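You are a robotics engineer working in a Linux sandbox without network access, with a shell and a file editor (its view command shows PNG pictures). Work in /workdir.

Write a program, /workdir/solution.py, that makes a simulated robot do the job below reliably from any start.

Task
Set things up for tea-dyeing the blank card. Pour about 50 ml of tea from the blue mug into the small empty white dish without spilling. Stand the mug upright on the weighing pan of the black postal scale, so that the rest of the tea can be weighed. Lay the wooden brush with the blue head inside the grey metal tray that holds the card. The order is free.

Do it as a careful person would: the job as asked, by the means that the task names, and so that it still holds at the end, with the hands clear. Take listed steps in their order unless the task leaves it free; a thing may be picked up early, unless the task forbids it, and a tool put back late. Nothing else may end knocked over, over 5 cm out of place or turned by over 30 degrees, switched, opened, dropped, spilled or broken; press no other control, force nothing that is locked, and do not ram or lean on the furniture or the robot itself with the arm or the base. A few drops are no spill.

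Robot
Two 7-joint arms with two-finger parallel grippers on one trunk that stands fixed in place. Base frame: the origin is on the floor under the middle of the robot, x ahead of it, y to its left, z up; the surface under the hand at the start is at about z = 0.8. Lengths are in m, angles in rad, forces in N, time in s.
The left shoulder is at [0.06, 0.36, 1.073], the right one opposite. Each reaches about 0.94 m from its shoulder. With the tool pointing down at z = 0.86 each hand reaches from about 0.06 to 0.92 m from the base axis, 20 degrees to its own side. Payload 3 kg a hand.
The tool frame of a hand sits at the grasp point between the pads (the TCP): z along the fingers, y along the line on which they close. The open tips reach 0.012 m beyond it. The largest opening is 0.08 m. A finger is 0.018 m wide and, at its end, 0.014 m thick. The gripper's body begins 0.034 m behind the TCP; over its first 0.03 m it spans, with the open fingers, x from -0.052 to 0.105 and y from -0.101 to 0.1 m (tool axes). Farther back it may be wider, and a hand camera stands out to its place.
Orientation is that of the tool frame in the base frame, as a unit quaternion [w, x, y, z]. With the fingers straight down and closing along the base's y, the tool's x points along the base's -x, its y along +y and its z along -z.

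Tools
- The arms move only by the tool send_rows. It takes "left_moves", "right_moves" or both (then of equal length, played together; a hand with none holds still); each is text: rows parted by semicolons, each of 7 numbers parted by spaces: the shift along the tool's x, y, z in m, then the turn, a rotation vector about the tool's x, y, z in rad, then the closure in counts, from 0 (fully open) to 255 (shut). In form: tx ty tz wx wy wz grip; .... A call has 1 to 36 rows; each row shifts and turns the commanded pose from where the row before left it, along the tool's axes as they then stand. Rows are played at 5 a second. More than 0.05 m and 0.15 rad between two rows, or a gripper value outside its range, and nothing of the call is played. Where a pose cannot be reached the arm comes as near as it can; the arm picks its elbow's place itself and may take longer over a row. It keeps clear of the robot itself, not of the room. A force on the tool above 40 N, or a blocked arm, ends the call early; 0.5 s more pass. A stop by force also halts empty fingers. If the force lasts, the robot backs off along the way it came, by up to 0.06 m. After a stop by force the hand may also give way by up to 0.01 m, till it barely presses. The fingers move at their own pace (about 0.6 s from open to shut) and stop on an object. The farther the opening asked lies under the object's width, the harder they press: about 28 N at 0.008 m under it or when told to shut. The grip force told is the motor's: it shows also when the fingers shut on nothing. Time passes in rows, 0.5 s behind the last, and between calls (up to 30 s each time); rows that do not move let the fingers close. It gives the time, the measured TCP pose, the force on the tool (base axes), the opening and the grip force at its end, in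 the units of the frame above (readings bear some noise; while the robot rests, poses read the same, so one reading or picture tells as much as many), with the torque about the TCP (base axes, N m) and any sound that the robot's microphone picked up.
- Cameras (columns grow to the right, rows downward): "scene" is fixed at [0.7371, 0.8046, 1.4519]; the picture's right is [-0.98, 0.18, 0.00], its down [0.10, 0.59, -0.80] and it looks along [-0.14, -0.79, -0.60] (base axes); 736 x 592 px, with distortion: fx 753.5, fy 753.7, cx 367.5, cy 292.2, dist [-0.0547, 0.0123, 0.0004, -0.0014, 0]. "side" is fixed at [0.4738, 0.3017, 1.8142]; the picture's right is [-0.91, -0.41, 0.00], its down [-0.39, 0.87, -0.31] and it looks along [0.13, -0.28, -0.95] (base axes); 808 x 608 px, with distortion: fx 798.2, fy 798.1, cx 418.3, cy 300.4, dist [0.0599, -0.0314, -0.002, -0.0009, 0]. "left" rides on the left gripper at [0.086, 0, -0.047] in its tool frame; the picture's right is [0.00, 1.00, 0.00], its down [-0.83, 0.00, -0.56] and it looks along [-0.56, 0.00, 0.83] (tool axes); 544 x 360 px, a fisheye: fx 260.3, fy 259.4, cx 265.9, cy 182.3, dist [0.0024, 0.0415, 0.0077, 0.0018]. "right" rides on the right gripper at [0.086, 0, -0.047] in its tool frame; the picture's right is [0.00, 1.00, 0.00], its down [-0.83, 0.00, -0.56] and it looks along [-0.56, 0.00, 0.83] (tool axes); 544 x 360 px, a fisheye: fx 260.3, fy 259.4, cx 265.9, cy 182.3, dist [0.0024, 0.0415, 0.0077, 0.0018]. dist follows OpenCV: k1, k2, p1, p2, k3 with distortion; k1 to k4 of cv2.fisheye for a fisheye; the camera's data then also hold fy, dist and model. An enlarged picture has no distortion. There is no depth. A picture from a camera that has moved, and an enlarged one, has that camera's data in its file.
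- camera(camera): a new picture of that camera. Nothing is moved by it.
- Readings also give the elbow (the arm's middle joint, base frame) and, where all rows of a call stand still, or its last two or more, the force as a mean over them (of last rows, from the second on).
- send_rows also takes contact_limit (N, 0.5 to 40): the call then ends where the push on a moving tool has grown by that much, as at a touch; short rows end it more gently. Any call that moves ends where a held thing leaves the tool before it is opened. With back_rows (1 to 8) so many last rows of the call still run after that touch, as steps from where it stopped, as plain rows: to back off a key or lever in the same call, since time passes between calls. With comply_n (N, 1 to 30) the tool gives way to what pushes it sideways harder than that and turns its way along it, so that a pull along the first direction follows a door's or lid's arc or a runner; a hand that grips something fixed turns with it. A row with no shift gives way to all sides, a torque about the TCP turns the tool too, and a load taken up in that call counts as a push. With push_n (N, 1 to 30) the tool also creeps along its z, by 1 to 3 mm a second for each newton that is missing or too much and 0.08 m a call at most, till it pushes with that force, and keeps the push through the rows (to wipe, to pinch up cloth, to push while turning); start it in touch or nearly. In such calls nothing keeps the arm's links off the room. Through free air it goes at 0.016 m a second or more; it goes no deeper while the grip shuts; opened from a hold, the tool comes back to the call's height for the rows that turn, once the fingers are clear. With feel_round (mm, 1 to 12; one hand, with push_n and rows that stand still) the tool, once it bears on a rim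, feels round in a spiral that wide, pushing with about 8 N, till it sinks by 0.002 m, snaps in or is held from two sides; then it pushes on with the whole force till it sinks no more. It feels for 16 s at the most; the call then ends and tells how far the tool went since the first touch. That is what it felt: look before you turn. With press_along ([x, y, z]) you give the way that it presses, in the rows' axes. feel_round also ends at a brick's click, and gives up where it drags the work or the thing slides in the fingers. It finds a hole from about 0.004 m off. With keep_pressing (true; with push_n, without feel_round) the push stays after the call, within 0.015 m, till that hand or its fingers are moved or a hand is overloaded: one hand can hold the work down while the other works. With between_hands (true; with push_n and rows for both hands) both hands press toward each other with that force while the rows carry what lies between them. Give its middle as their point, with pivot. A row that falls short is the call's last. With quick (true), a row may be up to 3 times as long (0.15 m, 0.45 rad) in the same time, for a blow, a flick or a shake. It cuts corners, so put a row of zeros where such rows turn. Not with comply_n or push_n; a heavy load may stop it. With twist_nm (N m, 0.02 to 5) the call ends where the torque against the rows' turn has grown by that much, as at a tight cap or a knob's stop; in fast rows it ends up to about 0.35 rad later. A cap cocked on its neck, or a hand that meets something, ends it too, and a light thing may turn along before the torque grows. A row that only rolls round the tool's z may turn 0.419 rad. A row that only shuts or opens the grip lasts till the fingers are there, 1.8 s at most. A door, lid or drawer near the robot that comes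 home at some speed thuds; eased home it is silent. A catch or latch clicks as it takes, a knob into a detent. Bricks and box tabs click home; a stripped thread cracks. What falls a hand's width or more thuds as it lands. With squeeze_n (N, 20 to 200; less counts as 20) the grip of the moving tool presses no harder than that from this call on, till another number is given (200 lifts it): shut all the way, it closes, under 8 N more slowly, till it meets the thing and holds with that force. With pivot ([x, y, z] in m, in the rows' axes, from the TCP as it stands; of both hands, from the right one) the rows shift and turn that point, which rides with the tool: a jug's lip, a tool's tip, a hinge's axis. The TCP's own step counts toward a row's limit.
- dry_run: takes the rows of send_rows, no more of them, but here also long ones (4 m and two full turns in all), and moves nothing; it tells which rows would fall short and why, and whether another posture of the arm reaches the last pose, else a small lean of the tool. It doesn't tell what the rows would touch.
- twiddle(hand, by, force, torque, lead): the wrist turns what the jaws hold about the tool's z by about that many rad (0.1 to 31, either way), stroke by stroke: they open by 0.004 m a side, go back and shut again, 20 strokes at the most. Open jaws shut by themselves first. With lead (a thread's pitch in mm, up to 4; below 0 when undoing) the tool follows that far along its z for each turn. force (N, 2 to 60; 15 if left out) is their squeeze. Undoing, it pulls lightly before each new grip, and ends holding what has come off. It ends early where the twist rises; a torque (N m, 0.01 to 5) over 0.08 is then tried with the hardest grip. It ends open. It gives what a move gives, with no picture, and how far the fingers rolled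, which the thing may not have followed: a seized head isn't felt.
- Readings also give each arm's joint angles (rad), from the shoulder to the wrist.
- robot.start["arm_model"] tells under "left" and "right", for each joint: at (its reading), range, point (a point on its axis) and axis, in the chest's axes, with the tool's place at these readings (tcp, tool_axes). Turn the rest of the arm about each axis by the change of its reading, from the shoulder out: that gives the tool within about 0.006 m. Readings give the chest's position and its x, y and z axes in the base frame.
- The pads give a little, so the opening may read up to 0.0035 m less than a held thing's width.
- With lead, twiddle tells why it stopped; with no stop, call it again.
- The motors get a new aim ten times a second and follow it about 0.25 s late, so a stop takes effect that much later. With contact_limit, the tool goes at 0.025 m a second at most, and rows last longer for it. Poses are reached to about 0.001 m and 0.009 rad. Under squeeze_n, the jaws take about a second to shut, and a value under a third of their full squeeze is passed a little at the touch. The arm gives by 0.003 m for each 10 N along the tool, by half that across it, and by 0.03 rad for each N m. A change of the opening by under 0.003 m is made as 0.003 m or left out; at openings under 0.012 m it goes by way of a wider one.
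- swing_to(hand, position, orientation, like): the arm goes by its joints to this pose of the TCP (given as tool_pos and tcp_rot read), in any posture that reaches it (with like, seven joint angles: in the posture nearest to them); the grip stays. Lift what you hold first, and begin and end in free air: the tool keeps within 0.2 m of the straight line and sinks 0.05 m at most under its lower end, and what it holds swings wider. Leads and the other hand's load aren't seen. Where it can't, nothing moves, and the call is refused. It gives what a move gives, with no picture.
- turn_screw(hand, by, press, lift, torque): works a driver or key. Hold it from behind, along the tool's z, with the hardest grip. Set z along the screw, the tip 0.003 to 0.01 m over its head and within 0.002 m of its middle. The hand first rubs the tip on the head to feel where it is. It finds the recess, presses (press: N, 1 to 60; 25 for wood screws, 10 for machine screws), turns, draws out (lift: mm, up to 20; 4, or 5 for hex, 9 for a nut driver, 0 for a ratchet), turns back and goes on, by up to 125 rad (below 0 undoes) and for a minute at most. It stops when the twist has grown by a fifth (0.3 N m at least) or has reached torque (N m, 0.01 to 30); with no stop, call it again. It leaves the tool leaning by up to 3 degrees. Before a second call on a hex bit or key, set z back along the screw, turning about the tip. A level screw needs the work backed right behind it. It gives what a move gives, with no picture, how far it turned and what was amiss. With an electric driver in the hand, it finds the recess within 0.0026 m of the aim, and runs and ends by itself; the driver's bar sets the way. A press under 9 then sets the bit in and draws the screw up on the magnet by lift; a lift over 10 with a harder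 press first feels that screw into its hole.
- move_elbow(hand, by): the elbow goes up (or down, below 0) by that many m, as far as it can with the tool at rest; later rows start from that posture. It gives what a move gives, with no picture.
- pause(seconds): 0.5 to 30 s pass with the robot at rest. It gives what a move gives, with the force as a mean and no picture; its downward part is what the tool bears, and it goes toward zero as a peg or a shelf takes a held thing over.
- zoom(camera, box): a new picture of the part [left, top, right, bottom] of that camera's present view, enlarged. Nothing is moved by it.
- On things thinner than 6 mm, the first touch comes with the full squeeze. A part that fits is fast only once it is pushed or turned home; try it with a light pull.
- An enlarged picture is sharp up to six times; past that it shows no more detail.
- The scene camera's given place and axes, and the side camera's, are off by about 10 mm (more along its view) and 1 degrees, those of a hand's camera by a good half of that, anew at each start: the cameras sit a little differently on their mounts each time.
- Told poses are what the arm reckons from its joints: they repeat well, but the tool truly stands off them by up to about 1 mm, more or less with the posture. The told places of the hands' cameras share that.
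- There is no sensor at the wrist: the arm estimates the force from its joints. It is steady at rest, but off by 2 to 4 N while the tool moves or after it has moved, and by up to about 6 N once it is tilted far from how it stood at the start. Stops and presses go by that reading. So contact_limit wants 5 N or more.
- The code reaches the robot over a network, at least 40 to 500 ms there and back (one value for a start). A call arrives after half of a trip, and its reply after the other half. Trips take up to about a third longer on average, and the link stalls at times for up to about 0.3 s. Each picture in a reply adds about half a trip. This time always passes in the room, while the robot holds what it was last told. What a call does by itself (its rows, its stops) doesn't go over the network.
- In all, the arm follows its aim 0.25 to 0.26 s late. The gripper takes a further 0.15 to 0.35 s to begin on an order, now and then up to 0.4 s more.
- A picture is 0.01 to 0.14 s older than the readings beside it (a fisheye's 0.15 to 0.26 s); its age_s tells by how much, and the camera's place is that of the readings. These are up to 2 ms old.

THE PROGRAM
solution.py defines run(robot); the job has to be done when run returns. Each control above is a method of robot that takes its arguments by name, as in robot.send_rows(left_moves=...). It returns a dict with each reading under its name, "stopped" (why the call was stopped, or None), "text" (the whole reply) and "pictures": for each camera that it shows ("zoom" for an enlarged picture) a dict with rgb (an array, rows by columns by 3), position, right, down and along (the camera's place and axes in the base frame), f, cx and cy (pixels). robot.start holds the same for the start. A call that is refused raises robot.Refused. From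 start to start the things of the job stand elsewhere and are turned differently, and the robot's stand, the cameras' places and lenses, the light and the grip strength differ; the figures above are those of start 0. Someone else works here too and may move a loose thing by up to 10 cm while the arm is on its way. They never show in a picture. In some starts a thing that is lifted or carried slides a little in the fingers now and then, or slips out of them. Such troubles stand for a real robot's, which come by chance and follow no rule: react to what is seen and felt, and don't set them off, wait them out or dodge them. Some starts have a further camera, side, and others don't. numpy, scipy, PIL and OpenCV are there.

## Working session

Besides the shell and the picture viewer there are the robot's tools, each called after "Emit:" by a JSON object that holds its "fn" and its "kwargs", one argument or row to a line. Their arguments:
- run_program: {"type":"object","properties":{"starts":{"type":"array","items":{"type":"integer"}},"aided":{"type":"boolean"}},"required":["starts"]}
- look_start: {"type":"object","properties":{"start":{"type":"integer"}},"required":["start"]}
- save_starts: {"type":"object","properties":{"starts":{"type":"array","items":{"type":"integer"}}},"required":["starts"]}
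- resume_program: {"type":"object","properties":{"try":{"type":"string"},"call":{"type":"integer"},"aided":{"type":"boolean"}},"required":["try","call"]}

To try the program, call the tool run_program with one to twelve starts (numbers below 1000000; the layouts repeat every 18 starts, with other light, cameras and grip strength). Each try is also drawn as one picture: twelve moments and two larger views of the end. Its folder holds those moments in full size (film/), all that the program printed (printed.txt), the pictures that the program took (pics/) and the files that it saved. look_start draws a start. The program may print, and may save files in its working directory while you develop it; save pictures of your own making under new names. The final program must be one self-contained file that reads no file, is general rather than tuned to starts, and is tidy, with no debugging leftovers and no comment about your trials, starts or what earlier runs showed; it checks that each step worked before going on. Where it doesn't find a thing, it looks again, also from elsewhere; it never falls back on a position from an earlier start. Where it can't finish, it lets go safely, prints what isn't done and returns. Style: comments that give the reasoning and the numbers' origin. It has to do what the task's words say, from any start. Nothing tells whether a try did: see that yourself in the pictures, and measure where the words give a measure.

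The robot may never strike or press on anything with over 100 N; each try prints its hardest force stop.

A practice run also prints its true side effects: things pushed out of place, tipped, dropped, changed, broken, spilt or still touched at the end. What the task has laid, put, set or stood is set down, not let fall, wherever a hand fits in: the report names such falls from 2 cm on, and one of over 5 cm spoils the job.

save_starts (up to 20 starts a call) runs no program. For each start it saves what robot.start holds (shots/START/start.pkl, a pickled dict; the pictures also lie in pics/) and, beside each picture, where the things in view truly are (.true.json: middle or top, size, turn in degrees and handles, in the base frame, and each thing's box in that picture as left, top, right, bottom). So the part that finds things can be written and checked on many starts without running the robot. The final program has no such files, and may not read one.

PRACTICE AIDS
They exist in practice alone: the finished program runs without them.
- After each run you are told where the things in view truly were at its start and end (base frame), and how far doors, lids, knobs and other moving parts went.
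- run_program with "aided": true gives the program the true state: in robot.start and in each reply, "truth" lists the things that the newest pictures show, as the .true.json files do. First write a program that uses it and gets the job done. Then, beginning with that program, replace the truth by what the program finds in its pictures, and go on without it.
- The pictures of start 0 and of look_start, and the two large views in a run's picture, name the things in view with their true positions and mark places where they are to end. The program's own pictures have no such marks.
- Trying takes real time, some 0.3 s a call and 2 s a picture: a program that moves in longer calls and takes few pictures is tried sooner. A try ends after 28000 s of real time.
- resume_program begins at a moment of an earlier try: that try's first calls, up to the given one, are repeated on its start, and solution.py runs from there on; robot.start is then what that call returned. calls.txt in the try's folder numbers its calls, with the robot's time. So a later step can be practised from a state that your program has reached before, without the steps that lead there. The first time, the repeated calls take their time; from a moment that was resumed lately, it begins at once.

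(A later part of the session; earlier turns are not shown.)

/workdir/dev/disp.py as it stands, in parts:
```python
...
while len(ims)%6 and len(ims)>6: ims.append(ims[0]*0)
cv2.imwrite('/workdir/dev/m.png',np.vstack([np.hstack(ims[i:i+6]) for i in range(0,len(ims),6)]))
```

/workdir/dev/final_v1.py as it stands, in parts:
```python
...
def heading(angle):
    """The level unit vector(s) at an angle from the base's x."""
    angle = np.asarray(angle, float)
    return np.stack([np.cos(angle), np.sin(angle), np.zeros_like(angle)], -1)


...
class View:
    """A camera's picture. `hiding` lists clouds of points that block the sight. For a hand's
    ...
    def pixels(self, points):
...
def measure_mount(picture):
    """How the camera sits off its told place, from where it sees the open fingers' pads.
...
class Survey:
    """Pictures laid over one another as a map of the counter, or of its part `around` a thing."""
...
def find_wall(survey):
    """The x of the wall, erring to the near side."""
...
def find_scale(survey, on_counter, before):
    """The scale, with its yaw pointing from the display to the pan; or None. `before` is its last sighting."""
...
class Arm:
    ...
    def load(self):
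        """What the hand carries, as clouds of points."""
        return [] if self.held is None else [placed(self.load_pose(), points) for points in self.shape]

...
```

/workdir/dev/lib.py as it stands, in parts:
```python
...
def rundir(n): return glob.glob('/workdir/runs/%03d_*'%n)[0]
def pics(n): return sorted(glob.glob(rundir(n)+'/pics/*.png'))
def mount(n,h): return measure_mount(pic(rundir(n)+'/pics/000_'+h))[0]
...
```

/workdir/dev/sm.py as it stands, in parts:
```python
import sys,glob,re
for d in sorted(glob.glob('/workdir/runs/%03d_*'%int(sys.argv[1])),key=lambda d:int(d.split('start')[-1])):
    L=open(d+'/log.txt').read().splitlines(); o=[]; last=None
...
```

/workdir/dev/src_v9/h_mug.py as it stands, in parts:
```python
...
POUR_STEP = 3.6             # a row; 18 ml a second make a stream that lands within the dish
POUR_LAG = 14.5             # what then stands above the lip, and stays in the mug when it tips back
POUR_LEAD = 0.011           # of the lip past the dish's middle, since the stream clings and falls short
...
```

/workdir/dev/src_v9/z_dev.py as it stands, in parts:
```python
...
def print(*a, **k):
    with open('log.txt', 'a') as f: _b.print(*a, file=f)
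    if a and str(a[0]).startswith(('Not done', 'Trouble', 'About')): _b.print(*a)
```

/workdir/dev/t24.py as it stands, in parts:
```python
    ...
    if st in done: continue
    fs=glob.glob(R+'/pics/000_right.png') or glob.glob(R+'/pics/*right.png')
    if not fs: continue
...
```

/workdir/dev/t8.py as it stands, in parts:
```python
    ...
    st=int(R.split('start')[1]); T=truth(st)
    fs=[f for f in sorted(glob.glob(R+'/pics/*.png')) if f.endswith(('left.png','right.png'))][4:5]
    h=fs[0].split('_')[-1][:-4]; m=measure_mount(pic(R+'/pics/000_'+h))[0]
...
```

Emit:
{"fn": "run_program", "kwargs": {
  "starts": [10800,10801,10802,10803,10804,10805,10806,10807,10808]
}}

```text
start 10800: the program ran to its end; ended at 177 s after 107 calls; force stops 1, the hardest at 40 N; side effects: none; picture: runs/052_start10800/film.png
truly, at the start (base frame, m): mug middle [0.818, 0.122, 0.847], turned 172.0 degrees; dye dish middle [0.579, 0.077, 0.815], turned 157.0 degrees; postal scale pan top [0.676, 0.27, 0.818], turned -90.0 degrees; paste brush middle [0.86, -0.074, 0.806], turned 66.0 degrees; dyeing tray top [0.63, -0.087, 0.802], turned 3.0 degrees; spray bottle trigger middle [0.878, -0.269, 0.98], turned to -0.0 degrees (shut 0.0, open 20.0); postal scale tare button middle [0.572, 0.215, 0.819], slid to -0.0 (shut 0.0, open 0.002); postal scale middle [0.658, 0.27, 0.809], turned -90.0 degrees; sponge middle [0.59, -0.3, 0.816]; dyeing tray middle [0.63, -0.087, 0.807], turned 3.0 degrees; blank dyeing card middle [0.63, -0.087, 0.802], turned 6.0 degrees; wax pellet middle [0.629, 0.451, 0.805], turned -39.0 degrees; wax pellet middle [0.651, 0.454, 0.805], turned 29.0 degrees; spray bottle middle [0.878, -0.3, 0.912], turned -90.0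 degrees; wax pellet middle [0.632, 0.473, 0.805], turned -56.0 degrees; wax pellet middle [0.669, 0.456, 0.805], turned 97.0 degrees
truly, at the end (base frame, m): mug middle [0.657, 0.271, 0.865], turned 170.0 degrees; dye dish middle [0.579, 0.077, 0.815], turned 157.0 degrees; postal scale pan top [0.676, 0.27, 0.818], turned -90.0 degrees; paste brush middle [0.636, -0.092, 0.808], turned -22.0 degrees; dyeing tray top [0.63, -0.087, 0.802], turned 3.0 degrees; bee seal die middle [0.55, 0.56, 0.844], turned -90.0 degrees; sponge middle [0.59, -0.3, 0.816]; wax pellet middle [0.649, 0.474, 0.805], turned 12.0 degrees; wax pellet middle [0.647, 0.489, 0.805], turned -5.0 degrees; wax pellet middle [0.651, 0.454, 0.805], turned 29.0 degrees; wax pellet middle [0.647, 0.504, 0.805], turned -22.0 degrees; wax pellet tray middle [0.65, 0.48, 0.806], turned -90.0 degrees; stone tile middle [0.56, 0.67, 0.804], turned -90.0 degrees; wax pellet middle [0.669, 0.456, 0.805], turned 97.0 degrees; postal scale tare button middle [0.572, 0.215, 0.819], slid to -0.0 (shut 0.0, open 0.002); wax pellet middle [0.671, 0.472, 0.805], turned 80.0 degrees
truly, parts that move: spray bottle trigger turns from 0 (shut) to 20 (open) degrees: -0 at the start, -0 to -0 on the way, -0 at the end; postal scale tare button slides from 0 (shut) to 2 (open) mm: -0 at the start, -0 to -0 on the way, -0 at the end; right supply cupboard door turns from 0 (shut) to 108 (open) degrees: 0 at the start, 0 to 0 on the way, 0 at the end

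start 10801: the program ran to its end; ended at 180 s after 113 calls; force stops 0; side effects: none; picture: runs/052_start10801/film.png
truly, at the start (base frame, m): mug middle [0.811, 0.073, 0.847], turned 141.0 degrees; dye dish middle [0.547, 0.121, 0.815], turned -163.0 degrees; postal scale pan top [0.578, 0.276, 0.818], turned -90.0 degrees; paste brush middle [0.77, -0.126, 0.806], turned -97.0 degrees; dyeing tray top [0.569, -0.109, 0.802], turned -97.0 degrees; spray bottle trigger middle [0.78, -0.264, 0.98], turned to -0.0 degrees (shut 0.0, open 20.0); postal scale tare button middle [0.474, 0.221, 0.819], slid to -0.0 (shut 0.0, open 0.002); postal scale middle [0.56, 0.276, 0.809], turned -90.0 degrees; spray bottle middle [0.78, -0.295, 0.912], turned -90.0 degrees; sponge middle [0.54, -0.35, 0.816]; wax pellet middle [0.579, 0.401, 0.805], turned -39.0 degrees; dyeing tray middle [0.569, -0.109, 0.807], turned -97.0 degrees; blank dyeing card middle [0.569, -0.109, 0.802], turned -94.0 degrees; wax pellet middle [0.601, 0.404, 0.805], turned 29.0 degrees; wax pellet middle [0.581, 0.423, 0.805], turned -56.0 degrees; wax pellet middle [0.619, 0.406, 0.805], turned 97.0 degrees
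truly, at the end (base frame, m): mug middle [0.564, 0.285, 0.865], turned 142.0 degrees; dye dish middle [0.547, 0.121, 0.815], turned -163.0 degrees; postal scale pan top [0.578, 0.276, 0.818], turned -90.0 degrees; paste brush middle [0.566, -0.114, 0.808], turned 59.0 degrees; dyeing tray top [0.569, -0.109, 0.802], turned -97.0 degrees; bee seal die middle [0.5, 0.51, 0.844], turned -90.0 degrees; sponge middle [0.54, -0.35, 0.816]; wax pellet middle [0.581, 0.423, 0.805], turned -56.0 degrees; wax pellet middle [0.583, 0.442, 0.805], turned -73.0 degrees; wax pellet middle [0.584, 0.457, 0.805], turned -90.0 degrees; wax pellet middle [0.579, 0.401, 0.805], turned -39.0 degrees; stone tile middle [0.51, 0.62, 0.804], turned -90.0 degrees; wax pellet middle [0.597, 0.454, 0.805], turned -22.0 degrees; wax pellet middle [0.597, 0.439, 0.805], turned -5.0 degrees; wax pellet middle [0.599, 0.424, 0.805], turned 12.0 degrees; wax pellet tray middle [0.6, 0.43, 0.806], turned -90.0 degrees
truly, parts that move: spray bottle trigger turns from 0 (shut) to 20 (open) degrees: -0 at the start, -0 to -0 on the way, -0 at the end; postal scale tare button slides from 0 (shut) to 2 (open) mm: -0 at the start, -0 to -0 on the way, -0 at the end; right supply cupboard door turns from 0 (shut) to 108 (open) degrees: 0 at the start, 0 to 0 on the way, 0 at the end

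start 10802: the program ran to its end; ended at 176 s after 118 calls; force stops 0; side effects: none; picture: runs/052_start10802/film.png
truly, at the start (base frame, m): mug middle [0.824, 0.059, 0.847], turned -66.0 degrees; dye dish middle [0.629, 0.007, 0.815], turned 94.0 degrees; postal scale pan top [0.615, 0.17, 0.818], turned -90.0 degrees; paste brush middle [0.801, -0.206, 0.806], turned -74.0 degrees; dyeing tray top [0.545, -0.185, 0.802], turned 83.0 degrees; postal scale middle [0.597, 0.17, 0.809], turned -90.0 degrees; spray bottle trigger middle [0.817, -0.369, 0.98], turned to -0.0 degrees (shut 0.0, open 20.0); dyeing tray middle [0.545, -0.185, 0.807], turned 83.0 degrees; blank dyeing card middle [0.545, -0.185, 0.802], turned 86.0 degrees; postal scale tare button middle [0.511, 0.115, 0.819], slid to -0.0 (shut 0.0, open 0.002); sponge middle [0.54, -0.4, 0.816]; wax pellet middle [0.619, 0.356, 0.805], turned 97.0 degrees; wax pellet middle [0.601, 0.354, 0.805], turned 29.0 degrees; wax pellet middle [0.579, 0.351, 0.805], turned -39.0 degrees; wax pellet middle [0.621, 0.372, 0.805], turned 80.0 degrees; wax pellet middle [0.599, 0.374, 0.805], turned 12.0 degrees
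truly, at the end (base frame, m): mug middle [0.625, 0.153, 0.865], turned -58.0 degrees; dye dish middle [0.629, 0.007, 0.815], turned 94.0 degrees; postal scale pan top [0.615, 0.17, 0.818], turned -90.0 degrees; paste brush middle [0.548, -0.18, 0.808], turned 57.0 degrees; dyeing tray top [0.545, -0.185, 0.802], turned 83.0 degrees; bee seal die middle [0.5, 0.46, 0.844], turned -90.0 degrees; sponge middle [0.54, -0.4, 0.816]; stone tile middle [0.51, 0.57, 0.804], turned -90.0 degrees; dyeing tray middle [0.545, -0.185, 0.807], turned 83.0 degrees; blank dyeing card middle [0.545, -0.185, 0.802], turned 86.0 degrees; wax pellet tray middle [0.6, 0.38, 0.806], turned -90.0 degrees; wax pellet middle [0.622, 0.405, 0.805], turned 46.0 degrees; wax warmer switch middle [0.639, 0.51, 0.822], turned to 8.0 degrees (shut 8.0, open -8.0); melting spoon middle [0.7, 0.568, 0.852], turned -90.0 degrees; wax warmer middle [0.687, 0.553, 0.826], turned -90.0 degrees
truly, parts that move: spray bottle trigger turns from 0 (shut) to 20 (open) degrees: -0 at the start, -0 to -0 on the way, -0 at the end; postal scale tare button slides from 0 (shut) to 2 (open) mm: -0 at the start, -0 to -0 on the way, -0 at the end; right supply cupboard door turns from 0 (shut) to 108 (open) degrees: 0 at the start, 0 to 0 on the way, 0 at the end; wax warmer switch turns from 8 (shut) to -8 (open) degrees: 8 at the start, 8 to 8 on the way, 8 at the end

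start 10803: the program ran to its end; ended at 162 s after 102 calls; force stops 0; side effects: none; picture: runs/052_start10803/film.png
truly, at the start (base frame, m): mug middle [0.801, 0.057, 0.847], turned -19.0 degrees; dye dish middle [0.58, 0.134, 0.815], turned -90.0 degrees; postal scale pan top [0.628, 0.274, 0.818], turned -90.0 degrees; paste brush middle [0.833, -0.129, 0.806], turned 156.0 degrees; dyeing tray top [0.61, -0.046, 0.802], turned -90.0 degrees; spray bottle trigger middle [0.83, -0.266, 0.98], turned to -0.0 degrees (shut 0.0, open 20.0); spray bottle middle [0.83, -0.297, 0.912], turned -90.0 degrees; sponge middle [0.59, -0.35, 0.816]; postal scale middle [0.61, 0.274, 0.809], turned -90.0 degrees; wax pellet middle [0.629, 0.401, 0.805], turned -39.0 degrees; wax pellet middle [0.651, 0.404, 0.805], turned 29.0 degrees; bee seal die middle [0.55, 0.51, 0.844], turned -90.0 degrees; wax pellet middle [0.631, 0.423, 0.805], turned -56.0 degrees; wax pellet middle [0.669, 0.406, 0.805], turned 97.0 degrees; wax pellet middle [0.649, 0.424, 0.805], turned 12.0 degrees; postal scale tare button middle [0.524, 0.219, 0.819], slid to -0.0 (shut 0.0, open 0.002)
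truly, at the end (base frame, m): mug middle [0.644, 0.264, 0.865], turned -29.0 degrees; dye dish middle [0.58, 0.134, 0.815], turned -90.0 degrees; postal scale pan top [0.628, 0.274, 0.818], turned -90.0 degrees; paste brush middle [0.607, -0.051, 0.808], turned -115.0 degrees; dyeing tray top [0.61, -0.046, 0.802], turned -90.0 degrees; bee seal die middle [0.55, 0.51, 0.844], turned -90.0 degrees; sponge middle [0.59, -0.35, 0.816]; stone tile middle [0.56, 0.62, 0.804], turned -90.0 degrees; wax pellet middle [0.633, 0.442, 0.805], turned -73.0 degrees; wax pellet middle [0.629, 0.401, 0.805], turned -39.0 degrees; wax pellet middle [0.634, 0.457, 0.805], turned -90.0 degrees; postal scale tare button middle [0.524, 0.219, 0.819], slid to -0.0 (shut 0.0, open 0.002); wax pellet middle [0.647, 0.454, 0.805], turned -22.0 degrees; wax pellet middle [0.647, 0.439, 0.805], turned -5.0 degrees; wax pellet middle [0.649, 0.424, 0.805], turned 12.0 degrees; wax pellet tray middle [0.65, 0.43, 0.806], turned -90.0 degrees
truly, parts that move: spray bottle trigger turns from 0 (shut) to 20 (open) degrees: -0 at the start, -0 to -0 on the way, -0 at the end; postal scale tare button slides from 0 (shut) to 2 (open) mm: -0 at the start, -0 to -0 on the way, -0 at the end; right supply cupboard door turns from 0 (shut) to 108 (open) degrees: 0 at the start, 0 to 0 on the way, 0 at the end

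start 10804: the program ran to its end; ended at 199 s after 124 calls; force stops 0; side effects: none; picture: runs/052_start10804/film.png
truly, at the start (base frame, m): mug middle [0.81, -0.167, 0.847], turned 153.0 degrees; dye dish middle [0.53, 0.045, 0.815], turned -90.0 degrees; postal scale pan top [0.578, 0.185, 0.818], turned -90.0 degrees; paste brush middle [0.71, -0.215, 0.806], turned -90.0 degrees; dyeing tray top [0.56, -0.135, 0.802], turned -90.0 degrees; postal scale middle [0.56, 0.185, 0.809], turned -90.0 degrees; wax pellet middle [0.579, 0.401, 0.805], turned -39.0 degrees; wax pellet middle [0.601, 0.404, 0.805], turned 29.0 degrees; postal scale tare button middle [0.474, 0.13, 0.819], slid to -0.0 (shut 0.0, open 0.002); wax pellet middle [0.619, 0.406, 0.805], turned 97.0 degrees; wax pellet middle [0.581, 0.423, 0.805], turned -56.0 degrees; wax pellet middle [0.621, 0.422, 0.805], turned 80.0 degrees; wax pellet middle [0.599, 0.424, 0.805], turned 12.0 degrees; wax pellet tray middle [0.6, 0.43, 0.806], turned -90.0 degrees; paste tin middle [0.79, 0.265, 0.811], turned -90.0 degrees; wax pellet middle [0.622, 0.436, 0.805], turned 63.0 degrees
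truly, at the end (base frame, m): mug middle [0.567, 0.169, 0.865], turned -117.0 degrees; dye dish middle [0.53, 0.045, 0.815], turned -90.0 degrees; postal scale pan top [0.578, 0.185, 0.818], turned -90.0 degrees; paste brush middle [0.559, -0.134, 0.808], turned -64.0 degrees; dyeing tray top [0.56, -0.135, 0.802], turned -90.0 degrees; bee seal die middle [0.5, 0.51, 0.844], turned -90.0 degrees; sponge middle [0.54, -0.35, 0.816]; wax pellet middle [0.581, 0.423, 0.805], turned -56.0 degrees; wax pellet middle [0.583, 0.442, 0.805], turned -73.0 degrees; wax pellet middle [0.584, 0.457, 0.805], turned -90.0 degrees; wax pellet middle [0.579, 0.401, 0.805], turned -39.0 degrees; stone tile middle [0.51, 0.62, 0.804], turned -90.0 degrees; wax pellet middle [0.597, 0.454, 0.805], turned -22.0 degrees; wax pellet middle [0.597, 0.439, 0.805], turned -5.0 degrees; wax pellet middle [0.599, 0.424, 0.805], turned 12.0 degrees; wax pellet tray middle [0.6, 0.43, 0.806], turned -90.0 degrees
truly, parts that move: postal scale tare button slides from 0 (shut) to 2 (open) mm: -0 at the start, -0 to -0 on the way, -0 at the end; spray bottle trigger turns from 0 (shut) to 20 (open) degrees: -0 at the start, -0 to -0 on the way, -0 at the end; right supply cupboard door turns from 0 (shut) to 108 (open) degrees: 0 at the start, 0 to 0 on the way, 0 at the end

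start 10805: the program ran to its end; ended at 174 s after 95 calls; force stops 0; side effects: none; picture: runs/052_start10805/film.png
truly, at the start (base frame, m): mug middle [0.732, 0.075, 0.847], turned 96.0 degrees; dye dish middle [0.48, 0.136, 0.815], turned -90.0 degrees; postal scale pan top [0.528, 0.276, 0.818], turned -90.0 degrees; paste brush middle [0.728, -0.109, 0.806], turned 9.0 degrees; dyeing tray top [0.51, -0.044, 0.802], turned -90.0 degrees; spray bottle trigger middle [0.73, -0.264, 0.98], turned to -0.0 degrees (shut 0.0, open 20.0); wax pellet middle [0.569, 0.406, 0.805], turned 97.0 degrees; wax pellet middle [0.551, 0.404, 0.805], turned 29.0 degrees; wax pellet middle [0.571, 0.422, 0.805], turned 80.0 degrees; wax pellet middle [0.529, 0.401, 0.805], turned -39.0 degrees; wax pellet middle [0.549, 0.424, 0.805], turned 12.0 degrees; wax pellet middle [0.572, 0.436, 0.805], turned 63.0 degrees; wax pellet middle [0.531, 0.423, 0.805], turned -56.0 degrees; wax pellet tray middle [0.55, 0.43, 0.806], turned -90.0 degrees; wax pellet middle [0.547, 0.439, 0.805], turned -5.0 degrees; wax pellet middle [0.572, 0.455, 0.805], turned 46.0 degrees
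truly, at the end (base frame, m): mug middle [0.51, 0.284, 0.865], turned 148.0 degrees; dye dish middle [0.48, 0.136, 0.815], turned -90.0 degrees; postal scale pan top [0.528, 0.276, 0.818], turned -90.0 degrees; paste brush middle [0.509, -0.046, 0.808], turned -66.0 degrees; dyeing tray top [0.51, -0.044, 0.802], turned -90.0 degrees; bee seal die middle [0.45, 0.51, 0.844], turned -90.0 degrees; sponge middle [0.49, -0.35, 0.816]; wax pellet middle [0.533, 0.442, 0.805], turned -73.0 degrees; wax pellet middle [0.531, 0.423, 0.805], turned -56.0 degrees; wax pellet middle [0.534, 0.457, 0.805], turned -90.0 degrees; wax pellet middle [0.529, 0.401, 0.805], turned -39.0 degrees; wax pellet middle [0.547, 0.454, 0.805], turned -22.0 degrees; wax pellet middle [0.547, 0.439, 0.805], turned -5.0 degrees; wax pellet middle [0.549, 0.424, 0.805], turned 12.0 degrees; wax pellet tray middle [0.55, 0.43, 0.806], turned -90.0 degrees; wax pellet middle [0.551, 0.404, 0.805], turned 29.0 degrees
truly, parts that move: spray bottle trigger turns from 0 (shut) to 20 (open) degrees: -0 at the start, -0 to -0 on the way, -0 at the end; postal scale tare button slides from 0 (shut) to 2 (open) mm: -0 at the start, -0 to -0 on the way, -0 at the end; right supply cupboard door turns from 0 (shut) to 108 (open) degrees: 0 at the start, 0 to 0 on the way, 0 at the end

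start 10806: the program ran to its end; ended at 249 s after 132 calls; force stops 0; side effects: none; picture: runs/052_start10806/film.png
truly, at the start (base frame, m): mug middle [0.813, -0.008, 0.847], turned -162.0 degrees; dye dish middle [0.53, 0.018, 0.815], turned -90.0 degrees; postal scale pan top [0.578, 0.158, 0.818], turned -90.0 degrees; paste brush middle [0.764, -0.216, 0.806], turned -57.0 degrees; dyeing tray top [0.56, -0.162, 0.802], turned -90.0 degrees; spray bottle trigger middle [0.78, -0.382, 0.98], turned to -0.0 degrees (shut 0.0, open 20.0); sponge middle [0.54, -0.35, 0.816]; spray bottle middle [0.78, -0.413, 0.912], turned -90.0 degrees; postal scale middle [0.56, 0.158, 0.809], turned -90.0 degrees; dyeing tray middle [0.56, -0.162, 0.807], turned -90.0 degrees; blank dyeing card middle [0.56, -0.162, 0.802], turned -87.0 degrees; postal scale tare button middle [0.474, 0.103, 0.819], slid to -0.0 (shut 0.0, open 0.002); paste tin middle [0.79, 0.238, 0.811], turned -90.0 degrees; wax pellet middle [0.579, 0.401, 0.805], turned -39.0 degrees; wax pellet middle [0.601, 0.404, 0.805], turned 29.0 degrees; wax pellet middle [0.619, 0.406, 0.805], turned 97.0 degrees
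truly, at the end (base frame, m): mug middle [0.572, 0.139, 0.865], turned -109.0 degrees; dye dish middle [0.53, 0.018, 0.815], turned -90.0 degrees; postal scale pan top [0.578, 0.158, 0.818], turned -90.0 degrees; paste brush middle [0.553, -0.154, 0.808], turned -65.0 degrees; dyeing tray top [0.56, -0.162, 0.802], turned -90.0 degrees; bee seal die middle [0.5, 0.51, 0.844], turned -90.0 degrees; sponge middle [0.54, -0.35, 0.816]; wax pellet middle [0.581, 0.423, 0.805], turned -56.0 degrees; wax pellet middle [0.583, 0.442, 0.805], turned -73.0 degrees; wax pellet middle [0.584, 0.457, 0.805], turned -90.0 degrees; wax pellet middle [0.579, 0.401, 0.805], turned -39.0 degrees; stone tile middle [0.51, 0.62, 0.804], turned -90.0 degrees; wax pellet middle [0.597, 0.454, 0.805], turned -22.0 degrees; wax pellet middle [0.597, 0.439, 0.805], turned -5.0 degrees; wax pellet middle [0.599, 0.424, 0.805], turned 12.0 degrees; wax pellet tray middle [0.6, 0.43, 0.806], turned -90.0 degrees
truly, parts that move: spray bottle trigger turns from 0 (shut) to 20 (open) degrees: -0 at the start, -0 to -0 on the way, -0 at the end; postal scale tare button slides from 0 (shut) to 2 (open) mm: -0 at the start, -0 to -0 on the way, -0 at the end; right supply cupboard door turns from 0 (shut) to 108 (open) degrees: 0 at the start, 0 to 0 on the way, 0 at the end

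start 10807: the program ran to its end; ended at 170 s after 97 calls; force stops 0; side effects: none; picture: runs/052_start10807/film.png
truly, at the start (base frame, m): mug middle [0.782, 0.077, 0.847], turned 79.0 degrees; dye dish middle [0.554, 0.13, 0.815], turned -90.0 degrees; postal scale pan top [0.602, 0.27, 0.818], turned -90.0 degrees; paste brush middle [0.788, -0.117, 0.806], turned 120.0 degrees; dyeing tray top [0.584, -0.05, 0.802], turned -90.0 degrees; postal scale middle [0.584, 0.27, 0.809], turned -90.0 degrees; spray bottle trigger middle [0.804, -0.269, 0.98], turned to -0.0 degrees (shut 0.0, open 20.0); postal scale tare button middle [0.498, 0.215, 0.819], slid to -0.0 (shut 0.0, open 0.002); sponge middle [0.54, -0.3, 0.816]; dyeing tray middle [0.584, -0.05, 0.807], turned -90.0 degrees; blank dyeing card middle [0.584, -0.05, 0.802], turned -87.0 degrees; wax pellet middle [0.601, 0.454, 0.805], turned 29.0 degrees; wax pellet middle [0.619, 0.456, 0.805], turned 97.0 degrees; wax pellet middle [0.581, 0.473, 0.805], turned -56.0 degrees; wax pellet middle [0.599, 0.474, 0.805], turned 12.0 degrees; wax pellet middle [0.621, 0.472, 0.805], turned 80.0 degrees
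truly, at the end (base frame, m): mug middle [0.582, 0.277, 0.865], turned 150.0 degrees; dye dish middle [0.554, 0.13, 0.815], turned -90.0 degrees; postal scale pan top [0.602, 0.27, 0.818], turned -90.0 degrees; paste brush middle [0.576, -0.053, 0.808], turned -114.0 degrees; dyeing tray top [0.584, -0.05, 0.802], turned -90.0 degrees; bee seal die middle [0.5, 0.56, 0.844], turned -90.0 degrees; sponge middle [0.54, -0.3, 0.816]; wax pellet tray middle [0.6, 0.48, 0.806], turned -90.0 degrees; postal scale tare button middle [0.498, 0.215, 0.819], slid to -0.0 (shut 0.0, open 0.002); stone tile middle [0.51, 0.67, 0.804], turned -90.0 degrees; postal scale middle [0.584, 0.27, 0.809], turned -90.0 degrees; wax warmer switch middle [0.639, 0.61, 0.822], turned to 8.0 degrees (shut 8.0, open -8.0); spray bottle trigger middle [0.804, -0.269, 0.98], turned to -0.0 degrees (shut 0.0, open 20.0)
truly, parts that move: spray bottle trigger turns from 0 (shut) to 20 (open) degrees: -0 at the start, -0 to -0 on the way, -0 at the end; postal scale tare button slides from 0 (shut) to 2 (open) mm: -0 at the start, -0 to -0 on the way, -0 at the end; right supply cupboard door turns from 0 (shut) to 108 (open) degrees: 0 at the start, 0 to 0 on the way, 0 at the end; wax warmer switch turns from 8 (shut) to -8 (open) degrees: 8 at the start, 8 to 8 on the way, 8 at the end

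start 10808: the program ran to its end; ended at 153 s after 86 calls; force stops 0; side effects: none; picture: runs/052_start10808/film.png
truly, at the start (base frame, m): mug middle [0.756, 0.221, 0.847], turned -22.0 degrees; dye dish middle [0.53, 0.129, 0.815], turned -90.0 degrees; postal scale pan top [0.578, 0.269, 0.818], turned -90.0 degrees; paste brush middle [0.6, -0.255, 0.806], turned 178.0 degrees; dyeing tray top [0.679, -0.058, 0.802], turned 2.0 degrees; spray bottle trigger middle [0.78, -0.27, 0.98], turned to -0.0 degrees (shut 0.0, open 20.0); postal scale tare button middle [0.474, 0.214, 0.819], slid to -0.0 (shut 0.0, open 0.002); postal scale middle [0.56, 0.269, 0.809], turned -90.0 degrees; dyeing tray middle [0.679, -0.058, 0.807], turned 2.0 degrees; blank dyeing card middle [0.679, -0.058, 0.802], turned 5.0 degrees; sponge middle [0.54, -0.35, 0.816]; wax pellet middle [0.579, 0.401, 0.805], turned -39.0 degrees; spray bottle middle [0.78, -0.301, 0.912], turned -90.0 degrees; wax pellet middle [0.601, 0.404, 0.805], turned 29.0 degrees; wax pellet middle [0.581, 0.423, 0.805], turned -56.0 degrees; wax pellet middle [0.619, 0.406, 0.805], turned 97.0 degrees
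truly, at the end (base frame, m): mug middle [0.595, 0.256, 0.865], turned -34.0 degrees; dye dish middle [0.53, 0.129, 0.815], turned -90.0 degrees; postal scale pan top [0.578, 0.269, 0.818], turned -90.0 degrees; paste brush middle [0.678, -0.06, 0.808], turned 157.0 degrees; dyeing tray top [0.679, -0.058, 0.802], turned 2.0 degrees; bee seal die middle [0.5, 0.51, 0.844], turned -90.0 degrees; sponge middle [0.54, -0.35, 0.816]; wax pellet middle [0.581, 0.423, 0.805], turned -56.0 degrees; wax pellet middle [0.583, 0.442, 0.805], turned -73.0 degrees; wax pellet middle [0.584, 0.457, 0.805], turned -90.0 degrees; wax pellet middle [0.579, 0.401, 0.805], turned -39.0 degrees; stone tile middle [0.51, 0.62, 0.804], turned -90.0 degrees; wax pellet middle [0.597, 0.454, 0.805], turned -22.0 degrees; wax pellet middle [0.597, 0.439, 0.805], turned -5.0 degrees; wax pellet middle [0.599, 0.424, 0.805], turned 12.0 degrees; wax pellet tray middle [0.6, 0.43, 0.806], turned -90.0 degrees
truly, parts that move: spray bottle trigger turns from 0 (shut) to 20 (open) degrees: -0 at the start, -0 to -0 on the way, -0 at the end; postal scale tare button slides from 0 (shut) to 2 (open) mm: -0 at the start, -0 to -0 on the way, -0 at the end; right supply cupboard door turns from 0 (shut) to 108 (open) degrees: 0 at the start, 0 to 0 on the way, 0 at the end
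```

```bash
cd /workdir; cat runs/052_*/printed.txt | head; grep -n -i "40 N\|passed its limit" -B3 -A2 runs/052_start10800/calls.txt | cut -c1-330; grep -c "left the tool" runs/052_*/calls.txt; sed -n 1,6p runs/052_start10800/calls.txt | cut -c1-250; cat runs/052_start10800/pics/003_left.json | head -c 700
cat > dev/fin.py <<'E'
# scale display + dish from the pictures that a final build took
import sys,glob,json,cv2,numpy as np,importlib.util
sp=importlib.util.spec_from_file_location('s','/workdir/dev/final_v1.py'); s=importlib.util.module_from_spec(sp); sp.loader.exec_module(s)
def view(f):
    p=json.load(open(f[:-4]+'.json')); p['rgb']=cv2.imread(f)[...,::-1]
    m,fit=s.measure_mount(p)
    return s.View(p,(),m if fit>0.5 else np.zeros(6),0.08)
def rect(v,c,hx,hy,w=200):
    P=c+np.stack(np.meshgrid(np.linspace(hx,-hx,int(w*hx/hy)),np.linspace(hy,-hy,w),[0.0],indexing='ij'),-1)[:,:,0]
    im=cv2.remap(v.rgb,v.pixels(P).astype(np.float32),None,cv2.INTER_CUBIC)
    return np.clip(im/np.percentile(im,92)*220,0,255).astype(np.uint8)
ims=[]
for d in sorted(glob.glob('/workdir/runs/%03d_*'%int(sys.argv[1])),key=lambda d:int(d.split('start')[-1])):
    fs=[f for f in sorted(glob.glob(d+'/pics/*.png')) if f.endswith(('left.png','right.png'))]
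    last=[view(f) for f in fs[-2:]]
    sv=s.Survey(last); wall=s.find_wall(sv); on=(sv.cells[...,0]<wall)&(sv.cells[...,0]>wall-0.45)
    sc=s.find_scale(sv,on,None)
    disp=sc.place+s.SCALE_DISPLAY*s.heading(0.0)
    v=min(last,key=lambda v:np.linalg.norm(v.position-disp))
    tiles=[rect(v,disp,0.022,0.045,240),rect(v,sc.place+[0,-0.17,0],0.16,0.24,240)]
    im=np.vstack(tiles)[...,::-1].copy()
    cv2.putText(im,d.split('start')[-1],(2,14),0,0.5,(0,0,255),1,cv2.LINE_AA); ims.append(im)
while len(ims)%5 and len(ims)>5: ims.append(ims[0]*0)
cv2.imwrite('/workdir/dev/m.png',np.vstack([np.hstack(ims[i:i+5]) for i in range(0,len(ims),5)]))
E
python3 dev/fin.py 52
```

```text
runs/052_start10800/calls.txt:0
runs/052_start10801/calls.txt:0
runs/052_start10802/calls.txt:0
runs/052_start10803/calls.txt:0
runs/052_start10804/calls.txt:0
runs/052_start10805/calls.txt:0
runs/052_start10806/calls.txt:0
runs/052_start10807/calls.txt:0
runs/052_start10808/calls.txt:0
1 2.9 s send_rows
2 4.7 s send_rows
3 4.9 s camera
4 5.1 s camera
5 17.3 s zoom
6 18.7 s zoom
{"position": [0.3896, 0.1706, 1.1591], "right": [0.0013, 1.0, -0.003], "down": [0.7668, 0.001, 0.6419], "along": [0.6419, -0.0032, -0.7668], "f": 260.3, "cx": 265.9, "cy": 182.3, "fy": 259.4, "dist": [0.0024, 0.0415, 0.0077, 0.0018], "model": "fisheye", "age_s": 0.192}
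```

View /workdir/dev/m.png

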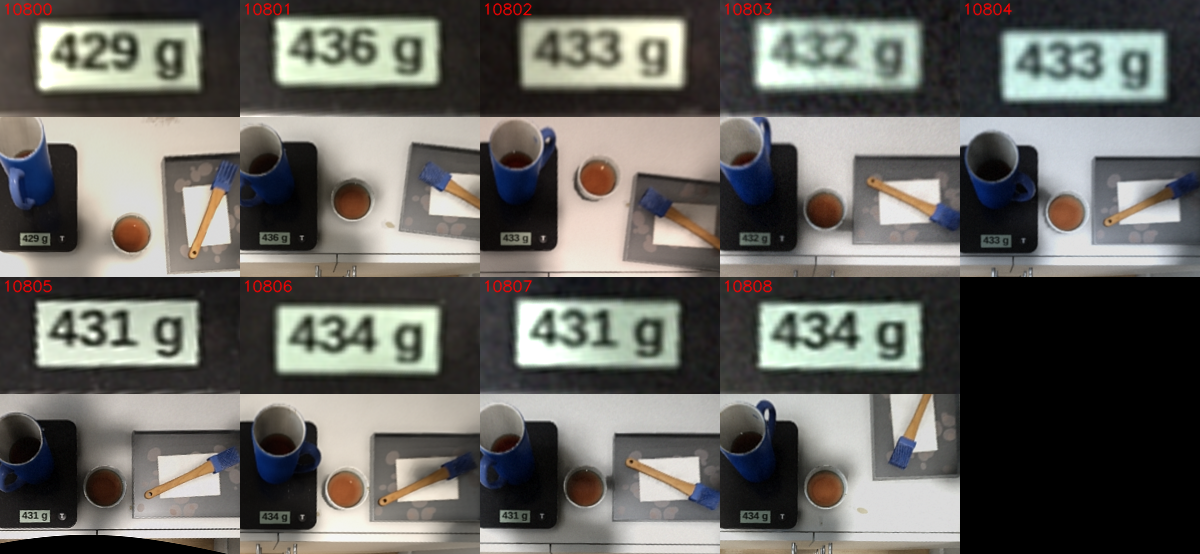

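View /workdir/runs/052_start10800/film.png

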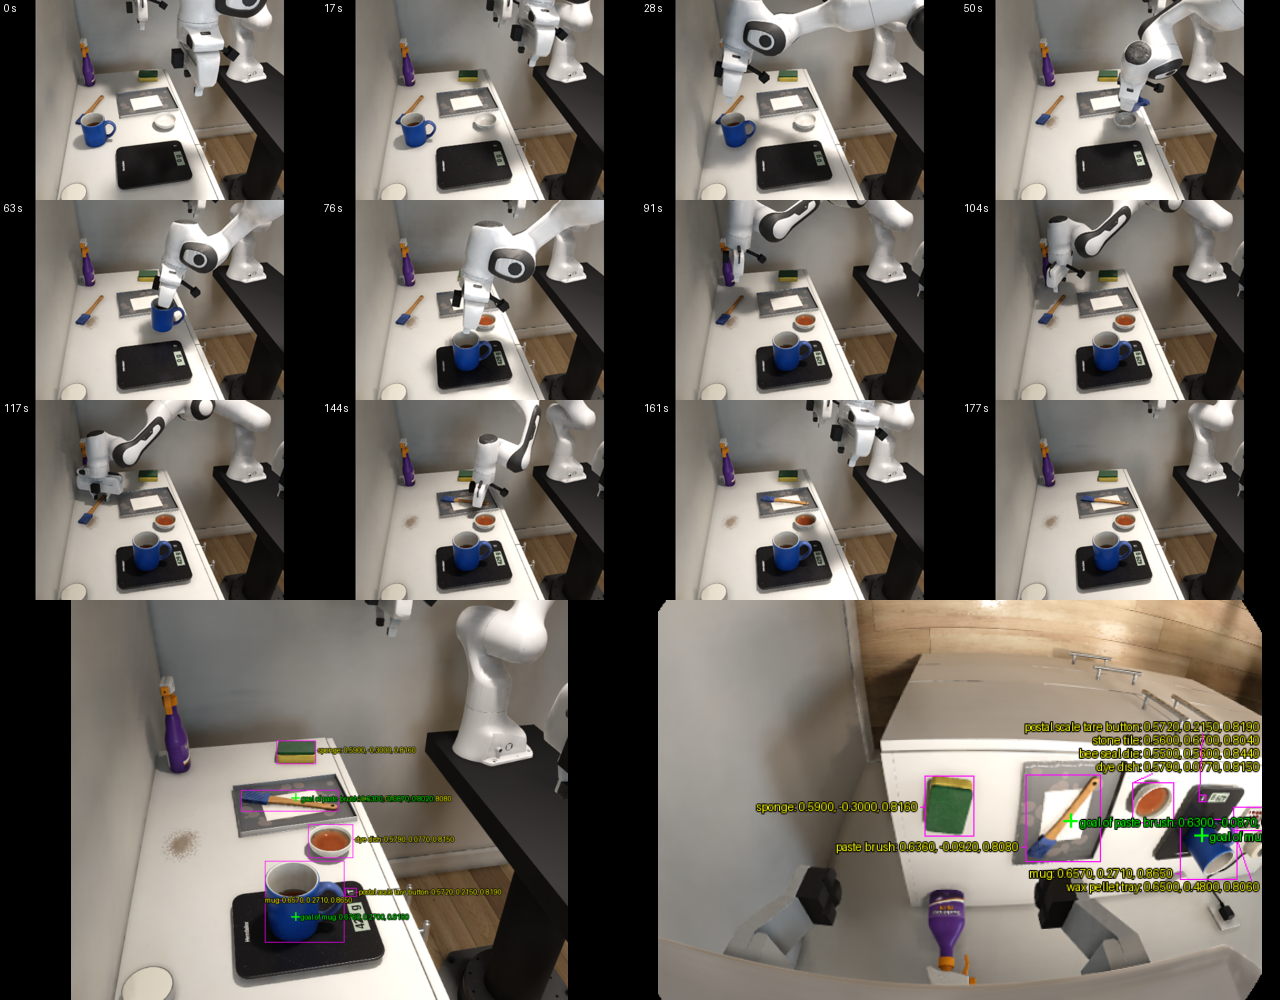

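```bash
cd /workdir; sed -n 55,135p runs/052_start10800/calls.txt | tr '\n' ';'; ls runs/052_start10800; cat dev/x.sh; ls dev/exp
```

```text
55 89.5 s camera;56 91.3 s dry_run;57 93.3 s send_rows;58 95.2 s send_rows;59 98.6 s send_rows;60 101.2 s send_rows;61 102.9 s send_rows;62 104.5 s send_rows;63 104.9 s dry_run;64 106.8 s send_rows;65 106.9 s camera;66 107.9 s dry_run;67 111.3 s send_rows;68 111.5 s camera;69 113.8 s send_rows;70 116.3 s send_rows;71 117.4 s send_rows;72 118.6 s send_rows;73 118.8 s camera;74 120.4 s send_rows;75 120.5 s dry_run;76 122.5 s send_rows;77 122.7 s camera;78 125.1 s send_rows;79 125.3 s camera;80 127.5 s send_rows;81 127.6 s camera;82 129.8 s send_rows;83 129.9 s camera;84 132.3 s send_rows;85 132.4 s camera;86 134.7 s send_rows;87 134.8 s camera;88 137.1 s send_rows;89 137.2 s camera;90 143.5 s send_rows;91 144.6 s send_rows;92 145.8 s send_rows;93 147.7 s send_rows;94 149.3 s send_rows;95 149.6 s dry_run;96 151.9 s send_rows;97 152.1 s camera;98 153.7 s dry_run;99 155.6 s send_rows;100 155.7 s camera;101 157.4 s send_rows;102 160.5 s send_rows;103 160.7 s camera;104 160.9 s camera;105 171.4 s move_elbow;106 174.5 s send_rows;107 176.6 s send_rows;calls.txt
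film
film.png
pics
printed.txt
solution.py
#!/bin/bash
cd /workdir/dev; cat src/[a-z]_*.py exp/$1.py > /workdir/solution.py; shift; for l in "$@"; do echo "$l" >> /workdir/solution.py; done
drag.py
drag2.py
droprim.py
edge.py
elbow.py
fall.py
fallk.py
flush.py
grip.py
hang.py
head.py
keys.py
pour2.py
pourexp.py
slip1.py
slip2.py
slip3.py
slip4.py
stamp.py
```

```bash
cd /workdir/dev; sed -i 's/^POUR_LAG = 14.5 /POUR_LAG = 16.0 /' src/h_mug.py; grep -n "^POUR_LAG" src/h_mug.py; ./build.sh "DEVOPT.update(record=False,display=True)"
```

```text
15:POUR_LAG = 16.0             # what then stands above the lip, and stays in the mug when it tips back
1994 /workdir/solution.py
```

Emit:
{"fn": "run_program", "kwargs": {
  "starts": [10800,12600]
}}

```text
start 10800: the program ran to its end; ended at 169 s after 108 calls; force stops 0; side effects: none; picture: runs/053_start10800/film.png
truly, at the start (base frame, m): mug middle [0.818, 0.122, 0.847], turned 172.0 degrees; dye dish middle [0.579, 0.077, 0.815], turned 157.0 degrees; postal scale pan top [0.676, 0.27, 0.818], turned -90.0 degrees; paste brush middle [0.86, -0.074, 0.806], turned 66.0 degrees; dyeing tray top [0.63, -0.087, 0.802], turned 3.0 degrees; spray bottle trigger middle [0.878, -0.269, 0.98], turned to -0.0 degrees (shut 0.0, open 20.0); postal scale tare button middle [0.572, 0.215, 0.819], slid to -0.0 (shut 0.0, open 0.002); postal scale middle [0.658, 0.27, 0.809], turned -90.0 degrees; sponge middle [0.59, -0.3, 0.816]; dyeing tray middle [0.63, -0.087, 0.807], turned 3.0 degrees; blank dyeing card middle [0.63, -0.087, 0.802], turned 6.0 degrees; wax pellet middle [0.629, 0.451, 0.805], turned -39.0 degrees; wax pellet middle [0.651, 0.454, 0.805], turned 29.0 degrees; spray bottle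 middle [0.878, -0.3, 0.912], turned -90.0 degrees; wax pellet middle [0.632, 0.473, 0.805], turned -56.0 degrees; wax pellet middle [0.669, 0.456, 0.805], turned 97.0 degrees
truly, at the end (base frame, m): mug middle [0.656, 0.27, 0.865], turned 172.0 degrees; dye dish middle [0.579, 0.077, 0.815], turned 157.0 degrees; postal scale pan top [0.676, 0.27, 0.818], turned -90.0 degrees; paste brush middle [0.636, -0.084, 0.808], turned 27.0 degrees; dyeing tray top [0.63, -0.087, 0.802], turned 3.0 degrees; bee seal die middle [0.55, 0.56, 0.844], turned -90.0 degrees; sponge middle [0.59, -0.3, 0.816]; wax pellet middle [0.649, 0.474, 0.805], turned 12.0 degrees; wax pellet middle [0.647, 0.489, 0.805], turned -5.0 degrees; wax pellet middle [0.651, 0.454, 0.805], turned 29.0 degrees; wax pellet middle [0.647, 0.504, 0.805], turned -22.0 degrees; wax pellet tray middle [0.65, 0.48, 0.806], turned -90.0 degrees; stone tile middle [0.56, 0.67, 0.804], turned -90.0 degrees; postal scale tare button middle [0.572, 0.215, 0.819], slid to -0.0 (shut 0.0, open 0.002); wax pellet middle [0.669, 0.456, 0.805], turned 97.0 degrees; wax pellet middle [0.671, 0.472, 0.805], turned 80.0 degrees
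truly, parts that move: spray bottle trigger turns from 0 (shut) to 20 (open) degrees: -0 at the start, -0 to -0 on the way, -0 at the end; postal scale tare button slides from 0 (shut) to 2 (open) mm: -0 at the start, -0 to -0 on the way, -0 at the end; right supply cupboard door turns from 0 (shut) to 108 (open) degrees: 0 at the start, 0 to 0 on the way, 0 at the end

start 12600: the program ran to its end; ended at 164 s after 107 calls; force stops 0; side effects: none; picture: runs/053_start12600/film.png
truly, at the start (base frame, m): mug middle [0.818, 0.122, 0.847], turned 172.0 degrees; dye dish middle [0.579, 0.077, 0.815], turned 157.0 degrees; postal scale pan top [0.676, 0.27, 0.818], turned -90.0 degrees; paste brush middle [0.86, -0.074, 0.806], turned 66.0 degrees; dyeing tray top [0.63, -0.087, 0.802], turned 3.0 degrees; sponge middle [0.59, -0.3, 0.816]; dyeing tray middle [0.63, -0.087, 0.807], turned 3.0 degrees; blank dyeing card middle [0.63, -0.087, 0.802], turned 6.0 degrees; postal scale tare button middle [0.572, 0.215, 0.819], slid to -0.0 (shut 0.0, open 0.002); spray bottle trigger middle [0.878, -0.269, 0.98], turned to -0.0 degrees (shut 0.0, open 20.0); postal scale middle [0.658, 0.27, 0.809], turned -90.0 degrees; bee seal die middle [0.55, 0.56, 0.844], turned -90.0 degrees; spray bottle middle [0.878, -0.3, 0.912], turned -90.0 degrees; wax pellet middle [0.629, 0.451, 0.805], turned -39.0 degrees; wax pellet middle [0.632, 0.473, 0.805], turned -56.0 degrees; wax pellet middle [0.651, 0.454, 0.805], turned 29.0 degrees
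truly, at the end (base frame, m): mug middle [0.658, 0.273, 0.865], turned 171.0 degrees; dye dish middle [0.579, 0.077, 0.815], turned 157.0 degrees; postal scale pan top [0.676, 0.27, 0.818], turned -90.0 degrees; paste brush middle [0.631, -0.089, 0.808], turned -23.0 degrees; dyeing tray top [0.63, -0.087, 0.802], turned 3.0 degrees; bee seal die middle [0.55, 0.56, 0.844], turned -90.0 degrees; sponge middle [0.59, -0.3, 0.816]; wax pellet middle [0.629, 0.451, 0.805], turned -39.0 degrees; wax pellet middle [0.632, 0.473, 0.805], turned -56.0 degrees; wax pellet middle [0.633, 0.492, 0.805], turned -73.0 degrees; wax pellet middle [0.634, 0.507, 0.805], turned -90.0 degrees; wax pellet middle [0.649, 0.474, 0.805], turned 12.0 degrees; wax pellet middle [0.647, 0.489, 0.805], turned -5.0 degrees; wax pellet middle [0.651, 0.454, 0.805], turned 29.0 degrees; wax pellet middle [0.647, 0.504, 0.805], turned -22.0 degrees; wax pellet tray middle [0.65, 0.48, 0.806], turned -90.0 degrees
truly, parts that move: postal scale tare button slides from 0 (shut) to 2 (open) mm: -0 at the start, -0 to -0 on the way, -0 at the end; spray bottle trigger turns from 0 (shut) to 20 (open) degrees: -0 at the start, -0 to -0 on the way, -0 at the end; right supply cupboard door turns from 0 (shut) to 108 (open) degrees: 0 at the start, 0 to 0 on the way, 0 at the end
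```

```bash
cd /workdir; for s in 10800 12600; do grep -A7 -m1 "again brush" runs/053_start$s/log.txt | cut -c1-250; grep "^volume" runs/053_start$s/log.txt; done; cat > solution.py <<'E'
def run(robot):
    s = robot.start
    print(s["stopped"], s["right_tool_pos"], s["right_wrist_force"], s["right_grip_width"])
E
```

```text
again brush (array([ 0.8606, -0.0752,  0.808 ]), 65, 1.86)
slide right -0.82 0.0035 [-0.056 -0.021  0.   ] [ 0.83  -0.16   0.821] yaw -20 pitch 0.1
detour [0.016 0.021 0.022 0.023]
again brush (array([ 0.8556, -0.0072,  0.808 ]), 65, 1.82)
grasp right 1.52 [ 0.826 -0.071  0.815] yaw 65 pitch 0.3 0.041 along -0.07
shows wood 24 1.0
shows blue 24 0.82
stopped right 115.8 stopped in row 9 (right hand): the force on the tool changed by as much as was asked; the commanded pose now lies on the row's line, as far along as t [ 0.8271 -0.071   0.8144] [-0.4, -1.0, 1.2]
volume 180.1 poured 0.0
volume 131.2 poured 49.0
again brush (array([ 0.8608, -0.0727,  0.808 ]), 66, 1.83)
slide right -0.86 0.0035 [-0.056 -0.021  0.   ] [ 0.84  -0.132  0.822] yaw 0 pitch 0.25
stopped right 93.2 stopped in row 13 (right hand): the force on the tool changed by as much as was asked; the commanded pose now lies on the row's line, as far along as  [ 0.8394 -0.1315  0.8238] [-0.5, -0.1, 2.4]
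slid [-0.0555 -0.0182  0.0013] [4.1, 2.7, 4.9]
missed right 99.5 [ 0.784 -0.15   0.874] [-0.0022  0.0015 -0.0033 -0.0013 -0.004  -0.0099] t: 99.5
left_tool_pos: [0.3799, 0.4502, 1.1189]
left_tcp_rot: [0.052, -0.001, 0.999, -0.003]
left_wrist_force: [0.0, 0.2, 1.5]
volume 182.9 poured 0.0
volume 137.6 poured 45.3
```

Emit:
{"fn": "resume_program", "kwargs": {
  "try": "052_start10800",
  "call": 61
}}

```text
start 10800: the program ran to its end; ended at 103 s after 0 calls; force stops 1, the hardest at 40 N; side effects: none; picture: runs/054_start10800/film.png
truly, at the start (base frame, m): mug middle [0.818, 0.122, 0.847], turned 172.0 degrees; dye dish middle [0.579, 0.077, 0.815], turned 157.0 degrees; postal scale pan top [0.676, 0.27, 0.818], turned -90.0 degrees; paste brush middle [0.86, -0.074, 0.806], turned 66.0 degrees; dyeing tray top [0.63, -0.087, 0.802], turned 3.0 degrees; spray bottle trigger middle [0.878, -0.269, 0.98], turned to -0.0 degrees (shut 0.0, open 20.0); postal scale tare button middle [0.572, 0.215, 0.819], slid to -0.0 (shut 0.0, open 0.002); postal scale middle [0.658, 0.27, 0.809], turned -90.0 degrees; sponge middle [0.59, -0.3, 0.816]; dyeing tray middle [0.63, -0.087, 0.807], turned 3.0 degrees; blank dyeing card middle [0.63, -0.087, 0.802], turned 6.0 degrees; wax pellet middle [0.629, 0.451, 0.805], turned -39.0 degrees; wax pellet middle [0.651, 0.454, 0.805], turned 29.0 degrees; spray bottle middle [0.878, -0.3, 0.912], turned -90.0 degrees; wax pellet middle [0.632, 0.473, 0.805], turned -56.0 degrees; wax pellet middle [0.669, 0.456, 0.805], turned 97.0 degrees
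truly, at the end (base frame, m): mug middle [0.657, 0.271, 0.865], turned 170.0 degrees; dye dish middle [0.579, 0.077, 0.815], turned 157.0 degrees; postal scale pan top [0.676, 0.27, 0.818], turned -90.0 degrees; paste brush middle [0.851, -0.077, 0.806], turned 66.0 degrees; dyeing tray top [0.63, -0.087, 0.802], turned 3.0 degrees; spray bottle middle [0.878, -0.3, 0.912], turned -90.0 degrees; spray bottle trigger middle [0.878, -0.269, 0.98], turned to -0.0 degrees (shut 0.0, open 20.0); dyeing tray middle [0.63, -0.087, 0.807], turned 3.0 degrees; blank dyeing card middle [0.63, -0.087, 0.802], turned 6.0 degrees; sponge middle [0.59, -0.3, 0.816]; bee seal die middle [0.55, 0.56, 0.844], turned -90.0 degrees; right supply cupboard door middle [0.487, -0.098, 0.64], turned to 0.0 degrees (shut 0.0, open 108.0); wax pellet middle [0.649, 0.474, 0.805], turned 12.0 degrees; wax pellet middle [0.647, 0.489, 0.805], turned -5.0 degrees; wax pellet middle [0.651, 0.454, 0.805], turned 29.0 degrees; wax pellet middle [0.647, 0.504, 0.805], turned -22.0 degrees
truly, parts that move: spray bottle trigger turns from 0 (shut) to 20 (open) degrees: -0 at the start, -0 to -0 on the way, -0 at the end; postal scale tare button slides from 0 (shut) to 2 (open) mm: -0 at the start, -0 to -0 on the way, -0 at the end; right supply cupboard door turns from 0 (shut) to 108 (open) degrees: 0 at the start, 0 to 0 on the way, 0 at the end
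None [0.818, -0.1629, 0.872] [-0.6, -1.3, 0.8] 0.0
```

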